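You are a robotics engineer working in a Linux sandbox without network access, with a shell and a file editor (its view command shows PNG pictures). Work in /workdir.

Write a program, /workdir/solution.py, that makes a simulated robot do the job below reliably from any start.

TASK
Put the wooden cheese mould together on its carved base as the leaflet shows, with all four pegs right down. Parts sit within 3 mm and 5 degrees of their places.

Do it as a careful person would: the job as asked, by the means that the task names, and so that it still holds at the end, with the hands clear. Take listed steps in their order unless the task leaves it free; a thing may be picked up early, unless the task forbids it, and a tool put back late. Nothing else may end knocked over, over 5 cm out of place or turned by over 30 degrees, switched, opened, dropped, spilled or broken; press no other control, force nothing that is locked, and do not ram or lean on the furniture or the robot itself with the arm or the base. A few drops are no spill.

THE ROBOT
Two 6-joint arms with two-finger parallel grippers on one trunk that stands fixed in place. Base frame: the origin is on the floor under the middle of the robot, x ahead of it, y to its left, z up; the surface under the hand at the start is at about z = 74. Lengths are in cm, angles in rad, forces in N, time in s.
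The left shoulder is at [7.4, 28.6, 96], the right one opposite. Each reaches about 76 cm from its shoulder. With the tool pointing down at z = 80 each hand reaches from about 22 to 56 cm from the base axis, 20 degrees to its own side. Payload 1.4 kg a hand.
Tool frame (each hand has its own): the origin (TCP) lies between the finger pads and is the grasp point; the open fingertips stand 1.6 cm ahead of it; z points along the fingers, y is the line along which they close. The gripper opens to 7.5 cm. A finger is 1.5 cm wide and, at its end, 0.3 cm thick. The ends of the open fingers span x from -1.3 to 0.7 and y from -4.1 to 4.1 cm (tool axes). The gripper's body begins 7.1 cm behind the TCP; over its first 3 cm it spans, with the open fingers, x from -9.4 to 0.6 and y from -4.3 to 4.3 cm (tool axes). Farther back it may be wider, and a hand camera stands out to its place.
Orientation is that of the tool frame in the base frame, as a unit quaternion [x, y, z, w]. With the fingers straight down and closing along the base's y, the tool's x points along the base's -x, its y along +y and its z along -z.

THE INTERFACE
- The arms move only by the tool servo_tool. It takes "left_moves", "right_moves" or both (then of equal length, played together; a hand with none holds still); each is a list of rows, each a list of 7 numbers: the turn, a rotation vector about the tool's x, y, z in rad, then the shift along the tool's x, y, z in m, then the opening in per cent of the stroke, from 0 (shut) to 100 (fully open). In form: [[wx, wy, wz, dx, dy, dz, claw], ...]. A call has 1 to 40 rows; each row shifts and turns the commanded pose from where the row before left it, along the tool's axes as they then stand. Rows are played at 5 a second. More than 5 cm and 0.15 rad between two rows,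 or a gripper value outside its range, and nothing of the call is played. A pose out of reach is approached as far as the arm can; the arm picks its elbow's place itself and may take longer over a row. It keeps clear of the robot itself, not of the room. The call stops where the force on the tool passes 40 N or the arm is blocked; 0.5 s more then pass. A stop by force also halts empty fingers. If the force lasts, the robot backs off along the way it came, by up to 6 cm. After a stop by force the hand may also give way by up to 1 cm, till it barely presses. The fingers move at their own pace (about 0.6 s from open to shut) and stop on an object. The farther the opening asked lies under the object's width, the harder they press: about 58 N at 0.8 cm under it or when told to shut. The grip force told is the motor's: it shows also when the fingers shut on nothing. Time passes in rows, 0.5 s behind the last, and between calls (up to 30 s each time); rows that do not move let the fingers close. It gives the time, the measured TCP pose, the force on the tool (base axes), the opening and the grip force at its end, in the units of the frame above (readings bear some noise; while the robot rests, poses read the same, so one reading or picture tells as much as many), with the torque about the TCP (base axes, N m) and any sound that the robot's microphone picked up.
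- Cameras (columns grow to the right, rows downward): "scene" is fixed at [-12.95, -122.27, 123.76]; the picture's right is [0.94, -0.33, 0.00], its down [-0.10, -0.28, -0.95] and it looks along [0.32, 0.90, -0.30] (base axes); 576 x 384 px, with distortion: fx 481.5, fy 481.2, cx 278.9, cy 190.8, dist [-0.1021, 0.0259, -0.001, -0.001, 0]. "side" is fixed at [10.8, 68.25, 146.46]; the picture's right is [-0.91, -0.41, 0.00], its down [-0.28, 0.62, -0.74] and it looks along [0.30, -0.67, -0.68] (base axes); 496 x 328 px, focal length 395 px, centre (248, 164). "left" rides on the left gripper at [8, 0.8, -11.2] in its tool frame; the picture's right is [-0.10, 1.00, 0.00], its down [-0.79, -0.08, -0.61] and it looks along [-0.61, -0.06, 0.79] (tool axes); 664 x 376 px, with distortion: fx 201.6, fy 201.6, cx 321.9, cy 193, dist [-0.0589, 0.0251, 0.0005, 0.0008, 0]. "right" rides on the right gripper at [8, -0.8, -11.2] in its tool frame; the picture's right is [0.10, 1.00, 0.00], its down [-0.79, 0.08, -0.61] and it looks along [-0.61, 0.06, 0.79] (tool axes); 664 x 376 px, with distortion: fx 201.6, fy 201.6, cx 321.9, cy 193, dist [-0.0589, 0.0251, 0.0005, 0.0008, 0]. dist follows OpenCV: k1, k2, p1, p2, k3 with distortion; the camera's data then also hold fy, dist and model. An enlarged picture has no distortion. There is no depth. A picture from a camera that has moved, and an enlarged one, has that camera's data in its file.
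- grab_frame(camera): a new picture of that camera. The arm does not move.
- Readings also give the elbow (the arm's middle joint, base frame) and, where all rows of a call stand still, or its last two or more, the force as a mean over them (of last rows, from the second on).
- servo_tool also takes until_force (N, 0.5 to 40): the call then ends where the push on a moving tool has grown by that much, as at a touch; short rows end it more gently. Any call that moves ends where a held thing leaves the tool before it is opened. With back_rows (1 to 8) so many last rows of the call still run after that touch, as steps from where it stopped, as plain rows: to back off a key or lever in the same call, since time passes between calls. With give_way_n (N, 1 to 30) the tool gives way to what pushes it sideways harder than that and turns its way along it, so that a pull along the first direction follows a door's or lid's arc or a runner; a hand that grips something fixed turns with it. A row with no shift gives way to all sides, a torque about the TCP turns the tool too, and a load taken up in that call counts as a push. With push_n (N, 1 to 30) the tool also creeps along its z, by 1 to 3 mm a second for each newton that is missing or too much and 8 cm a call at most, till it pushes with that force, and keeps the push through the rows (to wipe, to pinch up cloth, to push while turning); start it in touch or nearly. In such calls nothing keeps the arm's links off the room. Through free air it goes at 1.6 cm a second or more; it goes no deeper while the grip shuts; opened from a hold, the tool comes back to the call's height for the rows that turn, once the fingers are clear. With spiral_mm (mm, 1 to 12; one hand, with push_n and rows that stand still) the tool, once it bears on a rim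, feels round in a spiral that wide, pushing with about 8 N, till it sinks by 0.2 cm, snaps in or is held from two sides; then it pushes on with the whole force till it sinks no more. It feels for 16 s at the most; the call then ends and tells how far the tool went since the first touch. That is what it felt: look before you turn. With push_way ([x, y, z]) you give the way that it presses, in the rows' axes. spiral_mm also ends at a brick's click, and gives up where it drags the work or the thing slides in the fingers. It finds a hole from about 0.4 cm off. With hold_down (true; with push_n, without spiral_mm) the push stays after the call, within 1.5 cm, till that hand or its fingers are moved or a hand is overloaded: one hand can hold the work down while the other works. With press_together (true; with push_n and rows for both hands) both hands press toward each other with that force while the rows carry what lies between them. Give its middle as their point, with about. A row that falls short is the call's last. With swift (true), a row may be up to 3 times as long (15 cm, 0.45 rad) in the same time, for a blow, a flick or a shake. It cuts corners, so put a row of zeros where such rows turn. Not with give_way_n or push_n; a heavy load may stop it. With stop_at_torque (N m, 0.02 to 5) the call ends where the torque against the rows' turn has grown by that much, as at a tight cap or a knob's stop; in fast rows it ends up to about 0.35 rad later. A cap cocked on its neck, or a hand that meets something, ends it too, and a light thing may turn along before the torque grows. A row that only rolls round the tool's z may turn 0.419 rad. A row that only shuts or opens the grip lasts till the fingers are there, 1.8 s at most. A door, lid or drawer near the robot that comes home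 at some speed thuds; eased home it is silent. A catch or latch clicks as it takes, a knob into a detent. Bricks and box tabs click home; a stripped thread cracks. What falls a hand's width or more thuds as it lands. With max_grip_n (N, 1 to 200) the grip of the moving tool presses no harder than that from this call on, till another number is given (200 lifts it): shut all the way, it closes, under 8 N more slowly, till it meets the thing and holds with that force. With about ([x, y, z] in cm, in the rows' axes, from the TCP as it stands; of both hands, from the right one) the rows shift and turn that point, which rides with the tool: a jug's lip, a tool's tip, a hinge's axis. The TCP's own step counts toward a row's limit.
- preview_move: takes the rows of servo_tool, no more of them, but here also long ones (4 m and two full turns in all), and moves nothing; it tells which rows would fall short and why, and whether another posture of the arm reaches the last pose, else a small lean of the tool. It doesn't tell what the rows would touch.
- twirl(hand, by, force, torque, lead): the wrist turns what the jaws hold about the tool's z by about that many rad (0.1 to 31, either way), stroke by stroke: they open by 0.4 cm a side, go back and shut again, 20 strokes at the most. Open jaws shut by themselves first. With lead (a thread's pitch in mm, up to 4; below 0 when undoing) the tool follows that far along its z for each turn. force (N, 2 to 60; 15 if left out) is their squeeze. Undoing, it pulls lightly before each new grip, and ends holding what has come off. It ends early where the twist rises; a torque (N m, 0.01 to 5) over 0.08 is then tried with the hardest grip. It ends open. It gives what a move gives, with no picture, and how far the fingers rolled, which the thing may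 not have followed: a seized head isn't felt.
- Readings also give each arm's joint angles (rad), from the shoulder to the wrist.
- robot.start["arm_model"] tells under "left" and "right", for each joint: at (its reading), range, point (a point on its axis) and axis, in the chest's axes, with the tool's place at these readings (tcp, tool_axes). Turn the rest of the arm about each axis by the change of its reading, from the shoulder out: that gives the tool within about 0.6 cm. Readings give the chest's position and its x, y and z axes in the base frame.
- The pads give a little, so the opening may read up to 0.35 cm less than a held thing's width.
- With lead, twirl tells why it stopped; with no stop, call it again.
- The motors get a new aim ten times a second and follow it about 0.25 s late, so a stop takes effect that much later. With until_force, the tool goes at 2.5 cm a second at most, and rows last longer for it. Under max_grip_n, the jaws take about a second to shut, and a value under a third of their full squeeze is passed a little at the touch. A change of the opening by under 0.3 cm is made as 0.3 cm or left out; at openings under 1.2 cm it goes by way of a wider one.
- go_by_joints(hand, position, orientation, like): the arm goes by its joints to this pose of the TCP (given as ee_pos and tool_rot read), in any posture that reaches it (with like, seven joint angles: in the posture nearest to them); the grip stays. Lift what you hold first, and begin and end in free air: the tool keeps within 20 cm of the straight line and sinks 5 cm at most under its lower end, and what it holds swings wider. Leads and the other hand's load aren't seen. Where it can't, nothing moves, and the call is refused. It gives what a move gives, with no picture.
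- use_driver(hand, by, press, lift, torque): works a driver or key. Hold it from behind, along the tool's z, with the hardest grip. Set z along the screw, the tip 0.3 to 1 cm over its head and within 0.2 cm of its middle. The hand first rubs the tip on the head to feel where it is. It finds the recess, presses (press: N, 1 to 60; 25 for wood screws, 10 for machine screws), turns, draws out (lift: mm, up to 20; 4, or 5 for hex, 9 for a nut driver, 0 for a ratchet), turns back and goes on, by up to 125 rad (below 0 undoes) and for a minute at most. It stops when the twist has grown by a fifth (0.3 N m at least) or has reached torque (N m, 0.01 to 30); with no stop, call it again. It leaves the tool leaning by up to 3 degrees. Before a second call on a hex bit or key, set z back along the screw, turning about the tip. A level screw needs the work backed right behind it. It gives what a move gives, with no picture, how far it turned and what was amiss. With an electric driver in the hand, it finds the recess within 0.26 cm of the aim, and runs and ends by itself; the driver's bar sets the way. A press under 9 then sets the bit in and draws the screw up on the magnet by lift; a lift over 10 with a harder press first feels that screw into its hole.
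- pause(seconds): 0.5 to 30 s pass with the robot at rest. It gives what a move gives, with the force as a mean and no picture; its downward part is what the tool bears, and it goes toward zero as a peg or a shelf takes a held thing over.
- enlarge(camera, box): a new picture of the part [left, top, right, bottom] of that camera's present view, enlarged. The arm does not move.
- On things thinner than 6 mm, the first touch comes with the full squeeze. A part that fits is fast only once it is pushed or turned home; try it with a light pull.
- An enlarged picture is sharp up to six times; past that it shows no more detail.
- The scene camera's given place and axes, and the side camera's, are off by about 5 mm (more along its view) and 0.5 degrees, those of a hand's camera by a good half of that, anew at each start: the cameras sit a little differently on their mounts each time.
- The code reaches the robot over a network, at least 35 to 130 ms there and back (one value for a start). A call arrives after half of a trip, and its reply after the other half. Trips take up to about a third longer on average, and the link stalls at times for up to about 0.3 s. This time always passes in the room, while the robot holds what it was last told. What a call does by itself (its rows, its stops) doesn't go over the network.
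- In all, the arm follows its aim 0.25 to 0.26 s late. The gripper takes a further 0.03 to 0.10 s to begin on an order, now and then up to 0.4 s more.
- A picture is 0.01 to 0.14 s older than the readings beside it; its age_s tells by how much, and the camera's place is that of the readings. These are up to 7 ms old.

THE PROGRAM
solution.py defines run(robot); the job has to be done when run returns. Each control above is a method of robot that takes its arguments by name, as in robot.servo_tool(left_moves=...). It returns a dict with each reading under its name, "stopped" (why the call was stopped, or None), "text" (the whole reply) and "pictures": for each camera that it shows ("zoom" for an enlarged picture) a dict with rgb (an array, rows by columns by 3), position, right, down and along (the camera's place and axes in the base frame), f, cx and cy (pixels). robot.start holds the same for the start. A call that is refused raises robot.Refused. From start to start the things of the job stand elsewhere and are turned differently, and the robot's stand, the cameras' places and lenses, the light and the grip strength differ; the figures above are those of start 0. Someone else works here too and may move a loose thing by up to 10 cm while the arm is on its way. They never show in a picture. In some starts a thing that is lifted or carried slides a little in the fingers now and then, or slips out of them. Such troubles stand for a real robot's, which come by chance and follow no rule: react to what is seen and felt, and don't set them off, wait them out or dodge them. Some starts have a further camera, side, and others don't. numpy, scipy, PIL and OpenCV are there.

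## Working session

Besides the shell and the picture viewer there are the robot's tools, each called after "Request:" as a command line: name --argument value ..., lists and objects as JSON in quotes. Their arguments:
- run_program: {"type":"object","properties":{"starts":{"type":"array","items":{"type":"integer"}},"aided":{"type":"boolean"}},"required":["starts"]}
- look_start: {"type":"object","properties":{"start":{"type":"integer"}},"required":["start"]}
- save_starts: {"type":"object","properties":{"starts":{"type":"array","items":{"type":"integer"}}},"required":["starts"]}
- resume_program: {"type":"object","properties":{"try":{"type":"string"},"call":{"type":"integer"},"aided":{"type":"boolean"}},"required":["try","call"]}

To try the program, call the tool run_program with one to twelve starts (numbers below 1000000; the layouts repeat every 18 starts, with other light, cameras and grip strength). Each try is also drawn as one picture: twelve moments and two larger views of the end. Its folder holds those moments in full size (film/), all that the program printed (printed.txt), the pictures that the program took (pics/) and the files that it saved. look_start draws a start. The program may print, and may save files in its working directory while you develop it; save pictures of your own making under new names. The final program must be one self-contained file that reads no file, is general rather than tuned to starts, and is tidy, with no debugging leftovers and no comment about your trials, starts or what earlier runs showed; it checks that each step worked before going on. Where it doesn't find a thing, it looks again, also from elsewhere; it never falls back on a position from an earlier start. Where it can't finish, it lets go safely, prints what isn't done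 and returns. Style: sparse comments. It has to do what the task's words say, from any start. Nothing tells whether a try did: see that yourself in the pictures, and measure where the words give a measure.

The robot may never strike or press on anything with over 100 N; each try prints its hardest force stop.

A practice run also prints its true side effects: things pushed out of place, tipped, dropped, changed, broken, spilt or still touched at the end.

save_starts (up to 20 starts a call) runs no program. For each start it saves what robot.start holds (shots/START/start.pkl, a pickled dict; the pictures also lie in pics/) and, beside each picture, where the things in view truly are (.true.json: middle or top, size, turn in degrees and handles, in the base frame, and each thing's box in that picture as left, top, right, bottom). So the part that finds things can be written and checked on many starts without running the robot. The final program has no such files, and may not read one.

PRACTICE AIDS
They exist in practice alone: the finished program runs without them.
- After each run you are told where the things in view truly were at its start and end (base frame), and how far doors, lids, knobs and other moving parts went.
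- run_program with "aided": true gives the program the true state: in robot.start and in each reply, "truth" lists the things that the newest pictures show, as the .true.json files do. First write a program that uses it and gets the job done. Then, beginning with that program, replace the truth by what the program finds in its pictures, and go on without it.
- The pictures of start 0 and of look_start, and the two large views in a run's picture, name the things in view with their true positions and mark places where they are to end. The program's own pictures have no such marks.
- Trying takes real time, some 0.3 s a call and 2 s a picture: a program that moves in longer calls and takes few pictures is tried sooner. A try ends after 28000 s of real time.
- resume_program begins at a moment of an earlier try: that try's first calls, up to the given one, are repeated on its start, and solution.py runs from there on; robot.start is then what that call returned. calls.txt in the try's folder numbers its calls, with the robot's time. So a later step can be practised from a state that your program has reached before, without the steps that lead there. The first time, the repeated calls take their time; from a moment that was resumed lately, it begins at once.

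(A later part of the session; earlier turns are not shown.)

```bash
cd /workdir && ls -la . src exp && cat src/a_base.py src/b_shapes.py
```

```text
.:
total 120
drwxr-xr-x  9 agent agent  4096 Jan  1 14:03 .
drwxr-xr-x 22 root  root   4096 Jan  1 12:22 ..
-rw-r--r--  1 agent agent  3086 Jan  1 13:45 dev.py
drwxr-xr-x  2 agent agent  4096 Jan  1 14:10 exp
-rw-r--r--  1 agent agent   819 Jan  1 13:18 kin0.py
-rw-r--r--  1 agent agent   822 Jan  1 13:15 lay.py
-rw-r--r--  1 agent agent   505 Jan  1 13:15 mont.py
-rw-r--r--  1 agent agent   531 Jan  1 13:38 mont2.py
drwxr-xr-x  2 agent agent  4096 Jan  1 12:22 pics
drwxr-xr-x 13 agent agent  4096 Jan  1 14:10 runs
drwxr-xr-x 20 agent agent  4096 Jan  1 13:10 shots
-rw-r--r--  1 agent agent 28394 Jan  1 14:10 solution.py
drwxr-xr-x  2 agent agent  4096 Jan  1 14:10 src
drwxr-xr-x  3 agent agent  4096 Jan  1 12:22 start0
-rw-r--r--  1 agent agent   507 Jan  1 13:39 t1.py
-rw-r--r--  1 agent agent   521 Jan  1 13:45 t2.py
-rw-r--r--  1 agent agent  2985 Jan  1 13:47 t3.py
-rw-r--r--  1 agent agent  2820 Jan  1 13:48 t3b.py
-rw-r--r--  1 agent agent   807 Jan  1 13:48 t4.py
-rw-r--r--  1 agent agent  1445 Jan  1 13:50 t5.py
-rw-r--r--  1 agent agent   508 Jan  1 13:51 t6.py
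-rw-r--r--  1 agent agent   652 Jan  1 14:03 t7.py
-rw-r--r--  1 agent agent   539 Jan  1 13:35 t_ik.py
drwxr-xr-x  2 agent agent  4096 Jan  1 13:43 v

exp:
total 44
drwxr-xr-x 2 agent agent 4096 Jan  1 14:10 .
drwxr-xr-x 9 agent agent 4096 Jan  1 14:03 ..
-rw-r--r-- 1 agent agent 2251 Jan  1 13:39 common.py
-rw-r--r-- 1 agent agent 1101 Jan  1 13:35 e1.py
-rw-r--r-- 1 agent agent 1044 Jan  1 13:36 e2.py
-rw-r--r-- 1 agent agent  922 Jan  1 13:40 e3.py
-rw-r--r-- 1 agent agent 1959 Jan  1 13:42 e4.py
-rw-r--r-- 1 agent agent  512 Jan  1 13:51 e5.py
-rw-r--r-- 1 agent agent 1611 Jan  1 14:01 e6.py
-rw-r--r-- 1 agent agent  926 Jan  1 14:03 e7.py
-rw-r--r-- 1 agent agent  578 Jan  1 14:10 e8.py

src:
total 36
drwxr-xr-x 2 agent agent  4096 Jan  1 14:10 .
drwxr-xr-x 9 agent agent  4096 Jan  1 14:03 ..
-rw-r--r-- 1 agent agent  2671 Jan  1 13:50 a_base.py
-rw-r--r-- 1 agent agent  3955 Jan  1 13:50 b_shapes.py
-rw-r--r-- 1 agent agent 11394 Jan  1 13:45 c_fit.py
-rw-r--r-- 1 agent agent  7545 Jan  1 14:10 d_arm.py
import numpy as np
import cv2
from scipy.spatial import ConvexHull
from scipy.spatial.transform import Rotation as Rot

UP = np.array([0.0, 0.0, 1.0])
DEG = np.pi / 180


def pose(R=None, p=(0, 0, 0)):
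    T = np.eye(4)
    if R is not None:
        T[:3, :3] = R
    T[:3, 3] = p
    return T


def inv(T):
    return pose(T[:3, :3].T, -T[:3, :3].T @ T[:3, 3])


def rotm(v):
    return cv2.Rodrigues(np.asarray(v, float))[0]


def rotv(R):
    return Rot.from_matrix(R[:3, :3]).as_rotvec()


def shift(x=0.0, y=0.0, z=0.0):
    return pose(None, (x, y, z))


def turn(x=0.0, y=0.0, z=0.0):
    return pose(rotm((x, y, z)))


def flat(x, y, z, yaw):
    return pose(rotm((0, 0, yaw)), (x, y, z))


def yaw_of(T):
    return np.arctan2(T[1, 0], T[0, 0])


def apply(T, pts):
    return np.asarray(pts, float) @ T[:3, :3].T + T[:3, 3]


def wrap(a, period=2 * np.pi):
    return (a + period / 2) % period - period / 2


DOWN = turn(y=np.pi)

LOW = np.array([-2.58, -1.53, 0.035, -1.535, -1.535, -2.059])
HIGH = -LOW
HIGH[1:3] = 2.05, 3.05
UPPER, FORE, FORE_BEND = 26.4, np.hypot(24.5, 6.0), np.arctan2(6.0, 24.5)


def joints(side, T):
    """Azimuth, shoulder, elbow, wrist pitch, yaw and roll for tool poses; and the spare reach in cm."""
    x, z = T[..., :3, 0], T[..., :3, 2]
    w = T[..., :3, 3] - 16.63 * z - 4.4 * x - (6.0, 30.0 * side, 96.0)
    az = np.arctan2(w[..., 1], w[..., 0])
    out = np.stack([np.cos(az), np.sin(az), 0 * az], -1)
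    lean = np.arctan2((z * out).sum(-1), -z[..., 2])
    q5 = np.arcsin(np.clip(z[..., 1] * out[..., 0] - z[..., 0] * out[..., 1], -1, 1))
    fwd = np.cos(lean)[..., None] * out + np.sin(lean)[..., None] * UP
    q6 = np.arctan2((x * np.cross(z, fwd)).sum(-1), -(x * fwd).sum(-1))
    r = np.hypot(w[..., 0], w[..., 1]) - 2.0 - 7.4 * np.sin(lean)
    h = w[..., 2] + 7.4 * np.cos(lean)
    d = np.hypot(r, h)
    bend = np.arccos(np.clip((d * d - UPPER ** 2 - FORE ** 2) / (2 * UPPER * FORE), -1, 1))
    q2 = np.arctan2(r, h) - np.arctan2(FORE * np.sin(bend), UPPER + FORE * np.cos(bend))
    q3 = bend + FORE_BEND
    return np.stack([az, q2, q3, np.pi - lean - q2 - q3, q5, q6], -1), UPPER + FORE - d


def tool_pose(side, q):
    T = flat(6.0, 30.0 * side, 96.0, q[0]) @ shift(2.0) @ turn(y=q[1]) @ shift(z=UPPER) @ turn(y=q[2] - np.pi / 2)
    T = T @ shift(24.5, 0, 6.0) @ turn(y=q[3] - np.pi / 2) @ shift(z=-7.4) @ turn(x=q[4]) @ turn(z=q[5])
    return T @ shift(-4.4, 0, -16.63) @ DOWN


def leeway(side, T):
    """How far tool poses lie inside the arm's reach, in about cm; below 0 they are out of it."""
    q, spare = joints(side, T)
    return np.minimum(spare, 20 * np.minimum(q - LOW, HIGH - q).min(-1))


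# ---------------------------------------------------------------- shapes (cm)

TABLE_Z = 74.0
DECK, BASE_H = 1.4, 2.0
WALL_H, THICK = 6.0, 1.6
SEAT = 5.82
HOLE_X, TENON_TOP = 7.2, 4.1
PEG_LEN, PEG_SHAFT = 7.0, 5.2
BLOCK_HOLES = (-6, -2, 2, 6)

GREY, PALE, ORANGE, BROWN, BLACK = range(5)
TINT = np.array([[0.0, 0.0], [0.16, 0.42], [0.5, 0.6], [0.5, 0.28], [0.03, 0.03]])


class Solid:
    """A convex piece: its planes, and its edges with the two planes that meet in each."""

    def __init__(self, pts):
        self.pts = np.asarray(pts, float)
        hull = ConvexHull(self.pts)
        _, first, face = np.unique(hull.equations.round(4) + 0.0, axis=0, return_index=True, return_inverse=True)
        face = face.ravel()
        self.planes = hull.equations[first]
        self.edges = np.array([[*np.delete(tri, k), face[i], face[j]]
                               for i, tri in enumerate(hull.simplices)
                               for k, j in enumerate(hull.neighbors[i]) if j > i and face[i] != face[j]])


class Shape:
    """Convex pieces, and marks on them: segments (from, to) that are dark to their left, or thin dark lines."""

    def __init__(self, colour, pieces, marks=(), lines=()):
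        self.colour = colour
        self.solids = [Solid(p) for p in pieces]
        self.marks = np.array(marks, float).reshape(-1, 2, 3)
        self.lines = np.array(lines, float).reshape(-1, 2, 3)
        self.pts = np.vstack([s.pts for s in self.solids])


def box(xs, ys, zs):
    return np.array([[x, y, z] for x in xs for y in ys for z in zs], float)


def ring(r, z, x=0.0, n=20):
    a = np.arange(n) * 2 * np.pi / n
    return np.c_[x + r * np.cos(a), r * np.sin(a), np.full(n, z)]


def loop(pts):
    return list(zip(pts, np.roll(pts, -1, axis=0)))


def base_shape():
    z = (DECK, BASE_H)
    pieces = [box((-11.5, 11.5), (-9, 9), (0, DECK)), box((-4.92, 4.92), (-4.92, 4.92), z)]
    pieces += [box((-4.92, 4.92), (s * 6.72, s * 7.42), z) for s in (-1, 1)]
    petal = np.array([[0.34, 0, 0], [1.98, -0.6, 0], [3.95, 0, 0], [1.98, 0.6, 0]]) + BASE_H * UP
    star = [e for k in range(8) for e in loop(apply(turn(z=k * np.pi / 4), petal))]
    frame = loop(np.array([[1, 1, 0], [-1, 1, 0], [-1, -1, 0], [1, -1, 0]]) * 4.27 + BASE_H * UP)
    return Shape(ORANGE, pieces, star, frame)


def tenon_shape():
    pieces, holes = [box((-5, 5), (-0.8, 0.8), (0, WALL_H))], []
    for s in (-1, 1):
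        pieces.append(np.vstack([box((s * 5, s * 8.6), (-0.8, 0.8), (1.9, TENON_TOP)), box((s * 9,), (-0.58, 0.58), (2.12, 3.88))]))
        holes += loop(ring(0.41, TENON_TOP, s * HOLE_X))
    return Shape(PALE, pieces, holes)


def slotted_shape():
    y, z = (-0.8, 0.8), (1.75, 4.25)
    pieces = [box((-8.6, 8.6), y, (0, z[0])), box((-8.6, 8.6), y, (z[1], WALL_H)), box((-4.92, 4.92), y, z)]
    return Shape(PALE, pieces + [box((s * 6.72, s * 8.6), y, z) for s in (-1, 1)])


def peg_shape():
    head = [ring(0.84, PEG_SHAFT)] + [ring(0.62 + 0.22 * np.cos(a), PEG_LEN - 0.22 + 0.22 * np.sin(a)) for a in np.arange(5) * np.pi / 8]
    return Shape(BROWN, [np.vstack([ring(0.35, 0), ring(0.35, PEG_SHAFT)]), np.vstack(head)])


def block_shape():
    return Shape(PALE, [box((-8, 8), (-1.8, 1.8), (0, 3.2))], [e for x in BLOCK_HOLES for e in loop(ring(0.41, 3.2, x))])


# A finger in the tool frame: height behind the TCP, back edge, thickness.
FINGER = np.array([[-1.6, -0.55, 0.28], [1.5, -3.3, 0.8], [3.5, -5.9, 1.5], [4.7, -9.5, 1.95], [5.5, -9.5, 2.2], [6.4, -9.5, 2.2]])


def finger_shape(side):
    cuts = [box((0.62, back), (0, side * thick), (-h,)) for h, back, thick in FINGER]
    return Shape(BLACK, [np.vstack(pair) for pair in zip(cuts, cuts[1:])])


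BASE, TENON, SLOTTED, PEG, BLOCK = base_shape(), tenon_shape(), slotted_shape(), peg_shape(), block_shape()
FINGERS = {s: finger_shape(s) for s in (-1, 1)}
PALM = Shape(BLACK, [box((-9.5, 0.8), (-4.4, 4.4), (-9.2, -6.2)), box((-7.4, -1.4), (-3, 3), (-20, -9.2))])
```

```bash
cd /workdir && cat src/c_fit.py src/d_arm.py
```

```text
# ---------------------------------------------------------------- fitting shapes to pictures

class View:
    """An undistorted picture with its camera."""

    def __init__(self, pic):
        R = np.array([pic['right'], pic['down'], pic['along']], float).T
        u, _, vt = np.linalg.svd(R)
        self.C = pose(u @ vt, pic['position'])
        self.f, self.c = float(pic['f']), np.array([pic['cx'], pic['cy']], float)
        rgb = np.ascontiguousarray(pic['rgb'][..., :3])
        self.size = np.array(rgb.shape[1::-1])
        self.K = np.array([[self.f, 0, self.c[0]], [0, pic.get('fy', self.f), self.c[1]], [0, 0, 1]])
        self.dist = np.array(pic.get('dist', np.zeros(5)), float)
        if self.dist.any():
            ideal = np.array([[self.f, 0, self.c[0]], [0, self.f, self.c[1]], [0, 0, 1]])
            maps = cv2.initUndistortRectifyMap(self.K, self.dist, None, ideal, tuple(map(int, self.size)), cv2.CV_32FC1)
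            rgb = cv2.remap(rgb, *maps, cv2.INTER_LINEAR, borderMode=cv2.BORDER_REPLICATE)
        self.rgb = rgb
        self.soft = cv2.GaussianBlur(rgb.astype(np.float32), (0, 0), 0.8)

    def project(self, X):
        return X[..., :2] / np.maximum(X[..., 2:], 0.5) * self.f + self.c

    def rays(self, uv):
        return np.concatenate([(uv - self.c) / self.f, np.ones(uv.shape[:-1] + (1,))], axis=-1)

    def inside(self, uv, margin=0):
        return ((uv > margin) & (uv < self.size - 1 - margin)).all(axis=-1)

    def sample(self, uv):
        uv = uv.astype(np.float32)
        return cv2.remap(self.soft, uv[..., 0], uv[..., 1], cv2.INTER_LINEAR, borderMode=cv2.BORDER_REPLICATE)


class Item:
    """A shape in a fit. Its pose is in the world, or in the camera if it rides along.
    slack (shift, turn; in its own axes, about pivot) is how far the fit may move it."""

    def __init__(self, shape, T, slack=0.0, rides=False, used=True, pivot=(0, 0, 0)):
        self.shape, self.T, self.rides, self.used = shape, T.copy(), rides, used
        self.slack = np.maximum(np.ones(6) * slack, 1e-4)
        self.pivot = shift(*pivot)
        self.seen = self.found = 0
        self.spread = self.slack

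    @property
    def share(self):
        return self.found / max(self.seen, 1)


def tint(rgb):
    v = np.log(rgb + 6.0)
    return np.stack([v[..., 0] - v[..., 1], v[..., 1] - v[..., 2]], axis=-1)


def cast(rays, items, poses, grow=0.0):
    """Depth, item number and face normal of what each ray from the camera meets first."""
    depth, who, normal = np.full(len(rays), 1e3), np.full(len(rays), -1), np.zeros((len(rays), 3))
    unit = rays / np.linalg.norm(rays, axis=1, keepdims=True)
    for k, (item, T) in enumerate(zip(items, poses)):
        for solid in item.shape.solids:
            pts = apply(T, solid.pts)
            mid = pts.mean(0)
            reach = np.linalg.norm(pts - mid, axis=1).max() + 2 * grow
            near = np.flatnonzero(mid @ mid - np.maximum(unit @ mid, 0) ** 2 < reach ** 2)
            if not len(near):
                continue
            n = solid.planes[:, :3] @ T[:3, :3].T
            slope = rays[near] @ n.T
            slope[np.abs(slope) < 1e-9] = 1e-9
            t = (n @ T[:3, 3] - solid.planes[:, 3] + grow) / slope
            entries = np.where(slope < 0, t, -1e9)
            enter, leave = entries.max(1), np.where(slope > 0, t, 1e9).min(1)
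            hit = (enter < leave) & (enter > 0.5) & (enter < depth[near])
            i = near[hit]
            depth[i], who[i], normal[i] = enter[hit], k, n[entries.argmax(1)[hit]]
    return depth, who, normal


EDGE, MARK, LINE = range(3)


def segments(shape, eye):
    """The shape's segments that can show from eye (in its frame), and their kinds."""
    segs, kinds = [], []
    for solid in shape.solids:
        front = solid.planes[:, :3] @ eye + solid.planes[:, 3] > 0
        a, b = solid.edges[:, 2], solid.edges[:, 3]
        sharp = (solid.planes[a, :3] * solid.planes[b, :3]).sum(1) < 0.88
        segs.append(solid.pts[solid.edges[(front[a] != front[b]) | (front[a] & sharp), :2]])
        kinds += [EDGE] * len(segs[-1])
    for flat_segs, kind in ((shape.marks, MARK), (shape.lines, LINE)):
        segs.append(flat_segs[flat_segs[:, 0, 2] < eye[2] - 1])
        kinds += [kind] * len(segs[-1])
    return np.vstack(segs), np.array(kinds)


def outline(view, items, poses, pitch=6.0):
    """Points along the visible edges: place in their item, item, pixel, normal, kind, step in tint, weight."""
    parts = []
    for k, (item, T) in enumerate(zip(items, poses)):
        if not item.used:
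            continue
        segs, kinds = segments(item.shape, inv(T)[:3, 3])
        ends = apply(T, segs)
        span = np.diff(view.project(ends), axis=1)[:, 0]
        length = np.linalg.norm(span, axis=1)
        count = np.where((ends[..., 2].min(1) > 1) & (length > 0.5), np.minimum(np.ceil(length / pitch), 150), 0).astype(int)
        i = np.repeat(np.arange(len(segs)), count)
        t = (np.arange(len(i)) - np.repeat(np.cumsum(count) - count, count) + 0.5) / count[i]
        X = segs[i, 0] + t[:, None] * (segs[i, 1] - segs[i, 0])
        n = span[i, ::-1] * (1, -1) / length[i, None]
        parts.append((X, np.full(len(i), k), apply(T, X), n, kinds[i], np.minimum(length[i] / count[i] / pitch, 1)))
    X, own, Xc, n, kind, weight = map(np.concatenate, zip(*parts))
    uv = view.project(Xc)
    keep = view.inside(uv, 4)
    X, own, Xc, n, kind, weight, uv = (v[keep] for v in (X, own, Xc, n, kind, weight, uv))
    rays = view.rays(np.vstack([uv, uv - 1.5 * n, uv + 1.5 * n]))
    depth, who, normal = (v.reshape(3, len(uv), *v.shape[1:]) for v in cast(rays, items, poses))
    colour = np.array([item.shape.colour for item in items] + [GREY])[who]
    gap = ((rays.reshape(3, -1, 3)[2] * depth[2, :, None] - rays.reshape(3, -1, 3)[1] * depth[1, :, None]) * normal[1]).sum(1)
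    smooth = ((normal[1] * normal[2]).sum(1) > 0.88) & (np.abs(gap) < 0.2) & (colour[1] == colour[2])
    keep = (depth[0] > Xc[:, 2] - 0.12) & ((who[1] == own) | (who[2] == own)) & ((kind != EDGE) | ~smooth)
    gripper = [k for k, item in enumerate(items) if item.shape.colour == BLACK]
    if gripper:
        hidden = cast(rays[:len(uv)], [items[k] for k in gripper], [poses[k] for k in gripper], 0.15)[0] < Xc[:, 2]
        keep &= ~hidden | np.isin(own, gripper)
    step = TINT[colour[2]] - TINT[colour[1]]
    dark = (colour[2] >= BROWN).astype(int) - (colour[1] >= BROWN)
    return tuple(v[keep] for v in (X, own, uv, n, kind, step, dark, weight))


def edge_candidates(view, uv, n, kind, step, dark, window):
    """Offsets along each normal at which the picture has an edge, and how well each suits (0 to 1)."""
    s = np.arange(-window - 4, window + 5)
    line = uv[:, None] + s[None, :, None] * n[:, None]
    along = n[:, None, ::-1] * (1, -1)
    rgb = sum(view.sample(line + k * along) for k in (-1.5, 0, 1.5)) / 3
    lum = np.log(rgb.mean(2) + 12)
    slope = np.linalg.norm(rgb[:, 4:-2] - rgb[:, 2:-4], axis=2)
    trough = (lum[:, :-6] + lum[:, 6:]) / 2 - lum[:, 3:-3]
    peaks = np.where((kind == LINE)[:, None], trough, slope)
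    a, b, c = peaks[:, :-2], peaks[:, 1:-1], peaks[:, 2:]
    offset = s[4:-4] + np.clip(0.5 * (a - c) / np.minimum(a - 2 * b + c, -1e-6), -0.5, 0.5)
    rise = lum[:, 6:-2] - lum[:, 2:-6]
    hue = tint(rgb)
    change = hue[:, 7:-1] - hue[:, 1:-7]
    size = np.linalg.norm(step, axis=1)[:, None]
    match = (change * step[:, None]).sum(2) / np.maximum(size, 0.1) ** 2
    suit = np.where(size > 0.1, (match - 0.12) / 0.35, 0.5 * (np.abs(rise) - 0.02) / 0.1)
    suit = np.clip(suit, 0, np.where(size > 0.1, 1, 0.5))
    suit = np.where((dark != 0)[:, None], np.maximum(suit, np.clip((-rise * dark[:, None] - 0.05) / 0.3, 0, 0.8)), suit)
    suit = np.where((kind == MARK)[:, None], np.clip((-rise - 0.03) / 0.12, 0, 1), suit)
    thin = np.minimum(lum[:, 1:-7], lum[:, 7:-1]) - lum[:, 4:-4]
    suit = np.where((kind == LINE)[:, None], np.clip((thin - 0.02) / 0.08, 0, 1), suit)
    strongest = cv2.dilate(b.astype(np.float32), np.ones((1, 7), np.uint8))
    suit = suit * ((b > a) & (b >= c)) * (b / np.maximum(strongest, 1e-6)) ** 2 * view.inside(line[:, 4:-4], 1)
    best = np.argsort(-suit, axis=1)[:, :6]
    return np.take_along_axis(offset, best, 1), np.take_along_axis(suit, best, 1)


def twist(v):
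    return pose(rotm(v[3:]), v[:3])


def fit(view, C, items, slack, pivot, windows=(24, 12, 6, 4)):
    """Moves the camera C (by about slack, in the axes of the pose pivot) and the items till their edges
    lie on the picture's. Gives the camera's pose and how well it is known."""
    sigma = np.concatenate([np.maximum(np.ones(6) * slack, 1e-4)] + [item.slack for item in items])
    x = np.zeros(len(sigma))
    rides = np.array([item.rides for item in items])
    eye = inv(C) @ pivot
    H = np.diag(sigma ** -2.0)

    def frames():
        world = eye @ twist(x[:6])
        own = [(np.eye(4) if item.rides else world @ inv(pivot)) @ item.T @ item.pivot @ twist(x[6 * k + 6:6 * k + 12])
               for k, item in enumerate(items)]
        return world, own, [F @ inv(item.pivot) for F, item in zip(own, items)]

    own, weight, good = np.zeros(0, int), np.zeros(0), np.zeros(0)
    for window in windows:
        X, own, uv, n, kind, step, dark, weight = outline(view, items, frames()[2])
        good = np.zeros(len(X))
        if len(X) < 8:
            break
        offset, suit = edge_candidates(view, uv, n, kind, step, dark, window)
        goal = (uv * n).sum(1)[:, None] + offset
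        for width in np.geomspace(window / 2.5, max(window / 8, 0.8), 6):
            world, pivots, poses = frames()
            P = np.array(poses)[own]
            Xc = np.einsum('nij,nj->ni', P[:, :3, :3], X) + P[:, :3, 3]
            miss = goal - (view.project(Xc) * n).sum(1)[:, None]
            w = suit * np.exp(-0.5 * (miss / width) ** 2)
            total = w.sum(1)
            r = (w * miss).sum(1) / (total + 1e-9)
            w = weight * total / (total + 0.15) * np.maximum(suit.max(1), 0.2) / (2.0 * width) ** 2
            grad = np.c_[n, -(n * Xc[:, :2]).sum(1) / Xc[:, 2]] * view.f / Xc[:, 2:]
            J = np.zeros((len(X), len(x)))
            for k, (F, rows) in enumerate([(world, ~rides[own])] + [(F, own == k) for k, F in enumerate(pivots)]):
                lever = np.cross(Xc[rows] - F[:3, 3], grad[rows])
                J[rows, 6 * k:6 * k + 6] = np.c_[grad[rows] @ F[:3, :3], lever @ F[:3, :3]]
            H = (J.T * w) @ J + np.diag(sigma ** -2.0)
            x += np.linalg.solve(H, J.T @ (w * r) - x / sigma ** 2)
            good = (suit * (np.abs(miss) < 1.6)).max(1) > 0.15
        weight = weight * np.where((kind == EDGE) & ~step.any(1), 0.3, 1)
    spread = np.sqrt(np.diag(np.linalg.inv(H)))
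    for k, item in enumerate(items):
        item.T = item.T @ item.pivot @ twist(x[6 * k + 6:6 * k + 12]) @ inv(item.pivot)
        item.seen, item.found = weight[own == k].sum(), (weight * good)[own == k].sum()
        item.spread = spread[6 * k + 6:6 * k + 12]
    return pivot @ inv(eye @ twist(x[:6])), spread[:6]


def gripper_items(mount, gap, used=False):
    """The gripper as its own camera sees it; mount is the camera's pose in the tool."""
    T = inv(mount)
    return [Item(FINGERS[s], T @ shift(y=s * gap / 2), rides=True, used=used) for s in (-1, 1)] + [
        Item(PALM, T, rides=True, used=False)]


# ---------------------------------------------------------------- one arm

class Trouble(Exception):
    """A step did not go as it should."""


class Dropped(Trouble):
    pass


FRICTION = np.array([0.7, 1.8, 1.15, 0.8, 0.8, 0.85]) * DEG
JUMP = np.array([0.2, 0.45, 0.5, 0.2, 0.15, 0.2]) * DEG


def between(A, B, t):
    return pose(A[:3, :3] @ rotm(rotv(inv(A) @ B) * t), A[:3, 3] + t * (B[:3, 3] - A[:3, 3]))


def offset(A, B):
    """Shift and turn from A to B, in world axes."""
    return np.r_[B[:3, 3] - A[:3, 3], rotv(B[:3, :3] @ A[:3, :3].T)]


def moved(T, d):
    return pose(rotm(d[3:]) @ T[:3, :3], T[:3, 3] + d[:3])


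class Arm:
    """Poses given to it are true ones; `error` (in axes that swing with the arm) leads there from the readings."""

    def __init__(self, robot, name):
        self.robot, self.name, self.side = robot, name, 1 if name == 'left' else -1
        self.take(robot.start)
        self.command = self.read
        self.lens = View(robot.start['pictures'][name])
        self.mount = inv(self.read) @ self.lens.C
        self.camera_as_read = self.mount.copy()
        self.error = np.zeros(6)
        self.claw = 100.0
        self.stick = np.tile(FRICTION, (2, 1))
        self.held = self.grip = None

    def take(self, reply):
        self.read = pose(Rot.from_quat(reply[self.name + '_tool_rot']).as_matrix(), reply[self.name + '_ee_pos'])
        self.gap = reply[self.name + '_finger_gap']
        self.force = np.array(reply[self.name + '_force'])

    def swing(self, T):
        R = rotm((0, 0, np.arctan2(T[1, 3] - 30 * self.side, T[0, 3] - 6)))
        return np.kron(np.eye(2), R)

    @property
    def T(self):
        return moved(self.read, self.swing(self.read) @ self.error)

    def correct(self, T):
        self.error = self.swing(self.read).T @ offset(self.read, T)

    def angles(self, T):
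        """The joint readings at which the tool truly is at T."""
        return joints(self.side, moved(T, -self.swing(self.read if np.linalg.norm(T[:3, 3] - self.read[:3, 3]) < 3 else T) @ self.error))[0]

    @property
    def q(self):
        return joints(self.side, self.read)[0]

    def play(self, qs, **options):
        rows, poses, last = [], [], self.command
        for q in qs:
            goal = tool_pose(self.side, np.clip(q, LOW + (0, 0, FORE_BEND, 0, 0, 0), HIGH))
            d = offset(last, goal)
            n = int(max(np.linalg.norm(d[:3]) / 4.8, np.linalg.norm(d[3:]) / 0.145)) + 1
            for T in [between(last, goal, k / n) for k in range(1, n + 1)]:
                step = inv(last) @ T
                rows.append([*map(float, rotv(step)), *map(float, step[:3, 3] / 100), float(self.claw)])
                poses.append(last := T)
        for i in range(0, len(rows), 40):
            reply = self.robot.servo_tool(**{self.name + '_moves': rows[i:i + 40]}, **options)
            self.take(reply)
            self.command = poses[i:i + 40][-1]
            note('reply', self, reply)
            if reply['stopped']:
                self.command = self.read
            if self.held and self.gap < 0.9:
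                raise Dropped(f'the {self.held.name} slipped out of the {self.name} hand')
            if reply['stopped']:
                raise Trouble(reply['stopped'])

    def follow(self, qs, hold=2):
        """Plays joint angles, each ahead by the friction that holds its joint back."""
        qs = np.array(qs)
        lead, leads = np.zeros(6), []
        for step in np.diff(qs, axis=0, prepend=[self.q]):
            lead = np.clip(lead + 2.5 * step, -0.75 * self.stick[0], 0.75 * self.stick[1])
            leads.append(lead)
        self.play([*(qs + leads), *[qs[-1] + lead] * hold, qs[-1]])

    def stretch(self, A, B, pace, swing=False):
        """Joint angles from pose A to B, eased in and out: straight, or by the joints and never lower."""
        qa, qb = self.angles(A), self.angles(B)
        size = max(np.linalg.norm(B[:3, 3] - A[:3, 3]) / pace, np.abs(qb - qa).max() / 0.11 if swing else 0,
                   np.linalg.norm(rotv(inv(A) @ B)) / 0.11)
        t = np.arange(1, (n := int(1.25 * size) + 1) + 1) / n
        t = 0.5 * t + 0.25 * (1 - np.cos(np.pi * t))
        if not swing:
            return [self.angles(between(A, B, s)) for s in t]
        za, zb = tool_pose(self.side, qa)[2, 3], tool_pose(self.side, qb)[2, 3]
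        path = [tool_pose(self.side, qa + s * (qb - qa)) for s in t]
        return [joints(self.side, shift(z=max(0, za + s * (zb - za) - T[2, 3])) @ T)[0] for s, T in zip(t, path)]

    def slide(self, *goals, pace=1.5):
        poses = [self.T, *goals]
        self.follow([q for A, B in zip(poses, poses[1:]) for q in self.stretch(A, B, pace)])

    def settle(self, goal, point=(0, 0, 0), tol=(0.1, 0.1, 0.2, 0.02, 0.02, 0.02), tries=8):
        """Nudges the joints over their friction till the tool's `point` is within tol (world axes) of goal's."""
        tol = np.asarray(tol, float)
        for _ in range(tries):
            q, here = self.q, self.T @ shift(*point)
            miss = offset(here, goal @ shift(*point))
            note('settle', self, miss)
            if (np.abs(miss) < tol).all():
                return True
            at = tool_pose(self.side, q) @ shift(*point)
            J = np.array([offset(at, tool_pose(self.side, q + d) @ shift(*point)) for d in np.eye(6) * 1e-3]).T * 1e3 / tol[:, None]
            best = None
            for moving in MOVING:
                A = J * moving
                dq = np.linalg.solve(A.T @ A + np.eye(6) * 0.02 / JUMP ** 2 * 0.1, A.T @ (miss / tol))
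                cost = ((A @ dq - miss / tol) ** 2).sum() + 0.5 * ((A * (0.6 * JUMP + 0.25 * np.abs(dq))) ** 2).sum() * 0.3
                if best is None or cost < best[0]:
                    best = cost, dq
            self.nudge(best[1])
        return (np.abs(offset(self.T @ shift(*point), goal @ shift(*point))) < tol).all()

    def nudge(self, dq):
        q, way, moving = self.q, (dq > 0).astype(int), np.abs(dq) > 0.04 * DEG
        stick = self.stick[way, range(6)]
        self.play([q + moving * (np.sign(dq) * stick + 0.8 * dq)] * 3 + [q + 0.8 * dq])
        got = (self.q - q) * np.sign(dq)
        lack = np.where(got < 0.05 * DEG, 0.12 * FRICTION, 0.4 * (np.abs(dq) - got))
        self.stick[way, range(6)] = np.clip(stick + moving * np.clip(lack, -0.15 * FRICTION, 0.15 * FRICTION), 0.3 * FRICTION, 3 * FRICTION)
        note('nudge', self, dq, got)

    def set_claw(self, width, **options):
        self.claw = float(np.clip(width / 7.5 * 100, 0, 100))
        self.play([joints(self.side, self.command)[0]] * 3, **options)

    def picture(self, pts=None):
        """A picture from the hand's camera; enlarged round pts (world) if given."""
        if pts is None:
            view = View(self.robot.grab_frame(camera=self.name)['pictures'][self.name])
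        else:
            X = apply(inv(self.T @ self.mount), pts)
            X[:, 2] = np.maximum(X[:, 2], np.maximum(0.5 * np.hypot(X[:, 0], X[:, 1]), 1))
            uv = cv2.projectPoints(X, np.zeros(3), np.zeros(3), self.lens.K, self.lens.dist)[0][:, 0]
            lo, hi = np.clip(uv.min(0), 0, self.lens.size - 60), np.clip(uv.max(0), 60, self.lens.size)
            frame = [int(v) for v in (*lo, *np.maximum(hi, lo + 40))]
            view = View(self.robot.enlarge(camera=self.name, box=frame)['pictures']['zoom'])
        self.read = view.C @ inv(self.camera_as_read)
        return view


MOVING = np.array([[k >> j & 1 for j in range(6)] for k in range(1, 64)], float)
```

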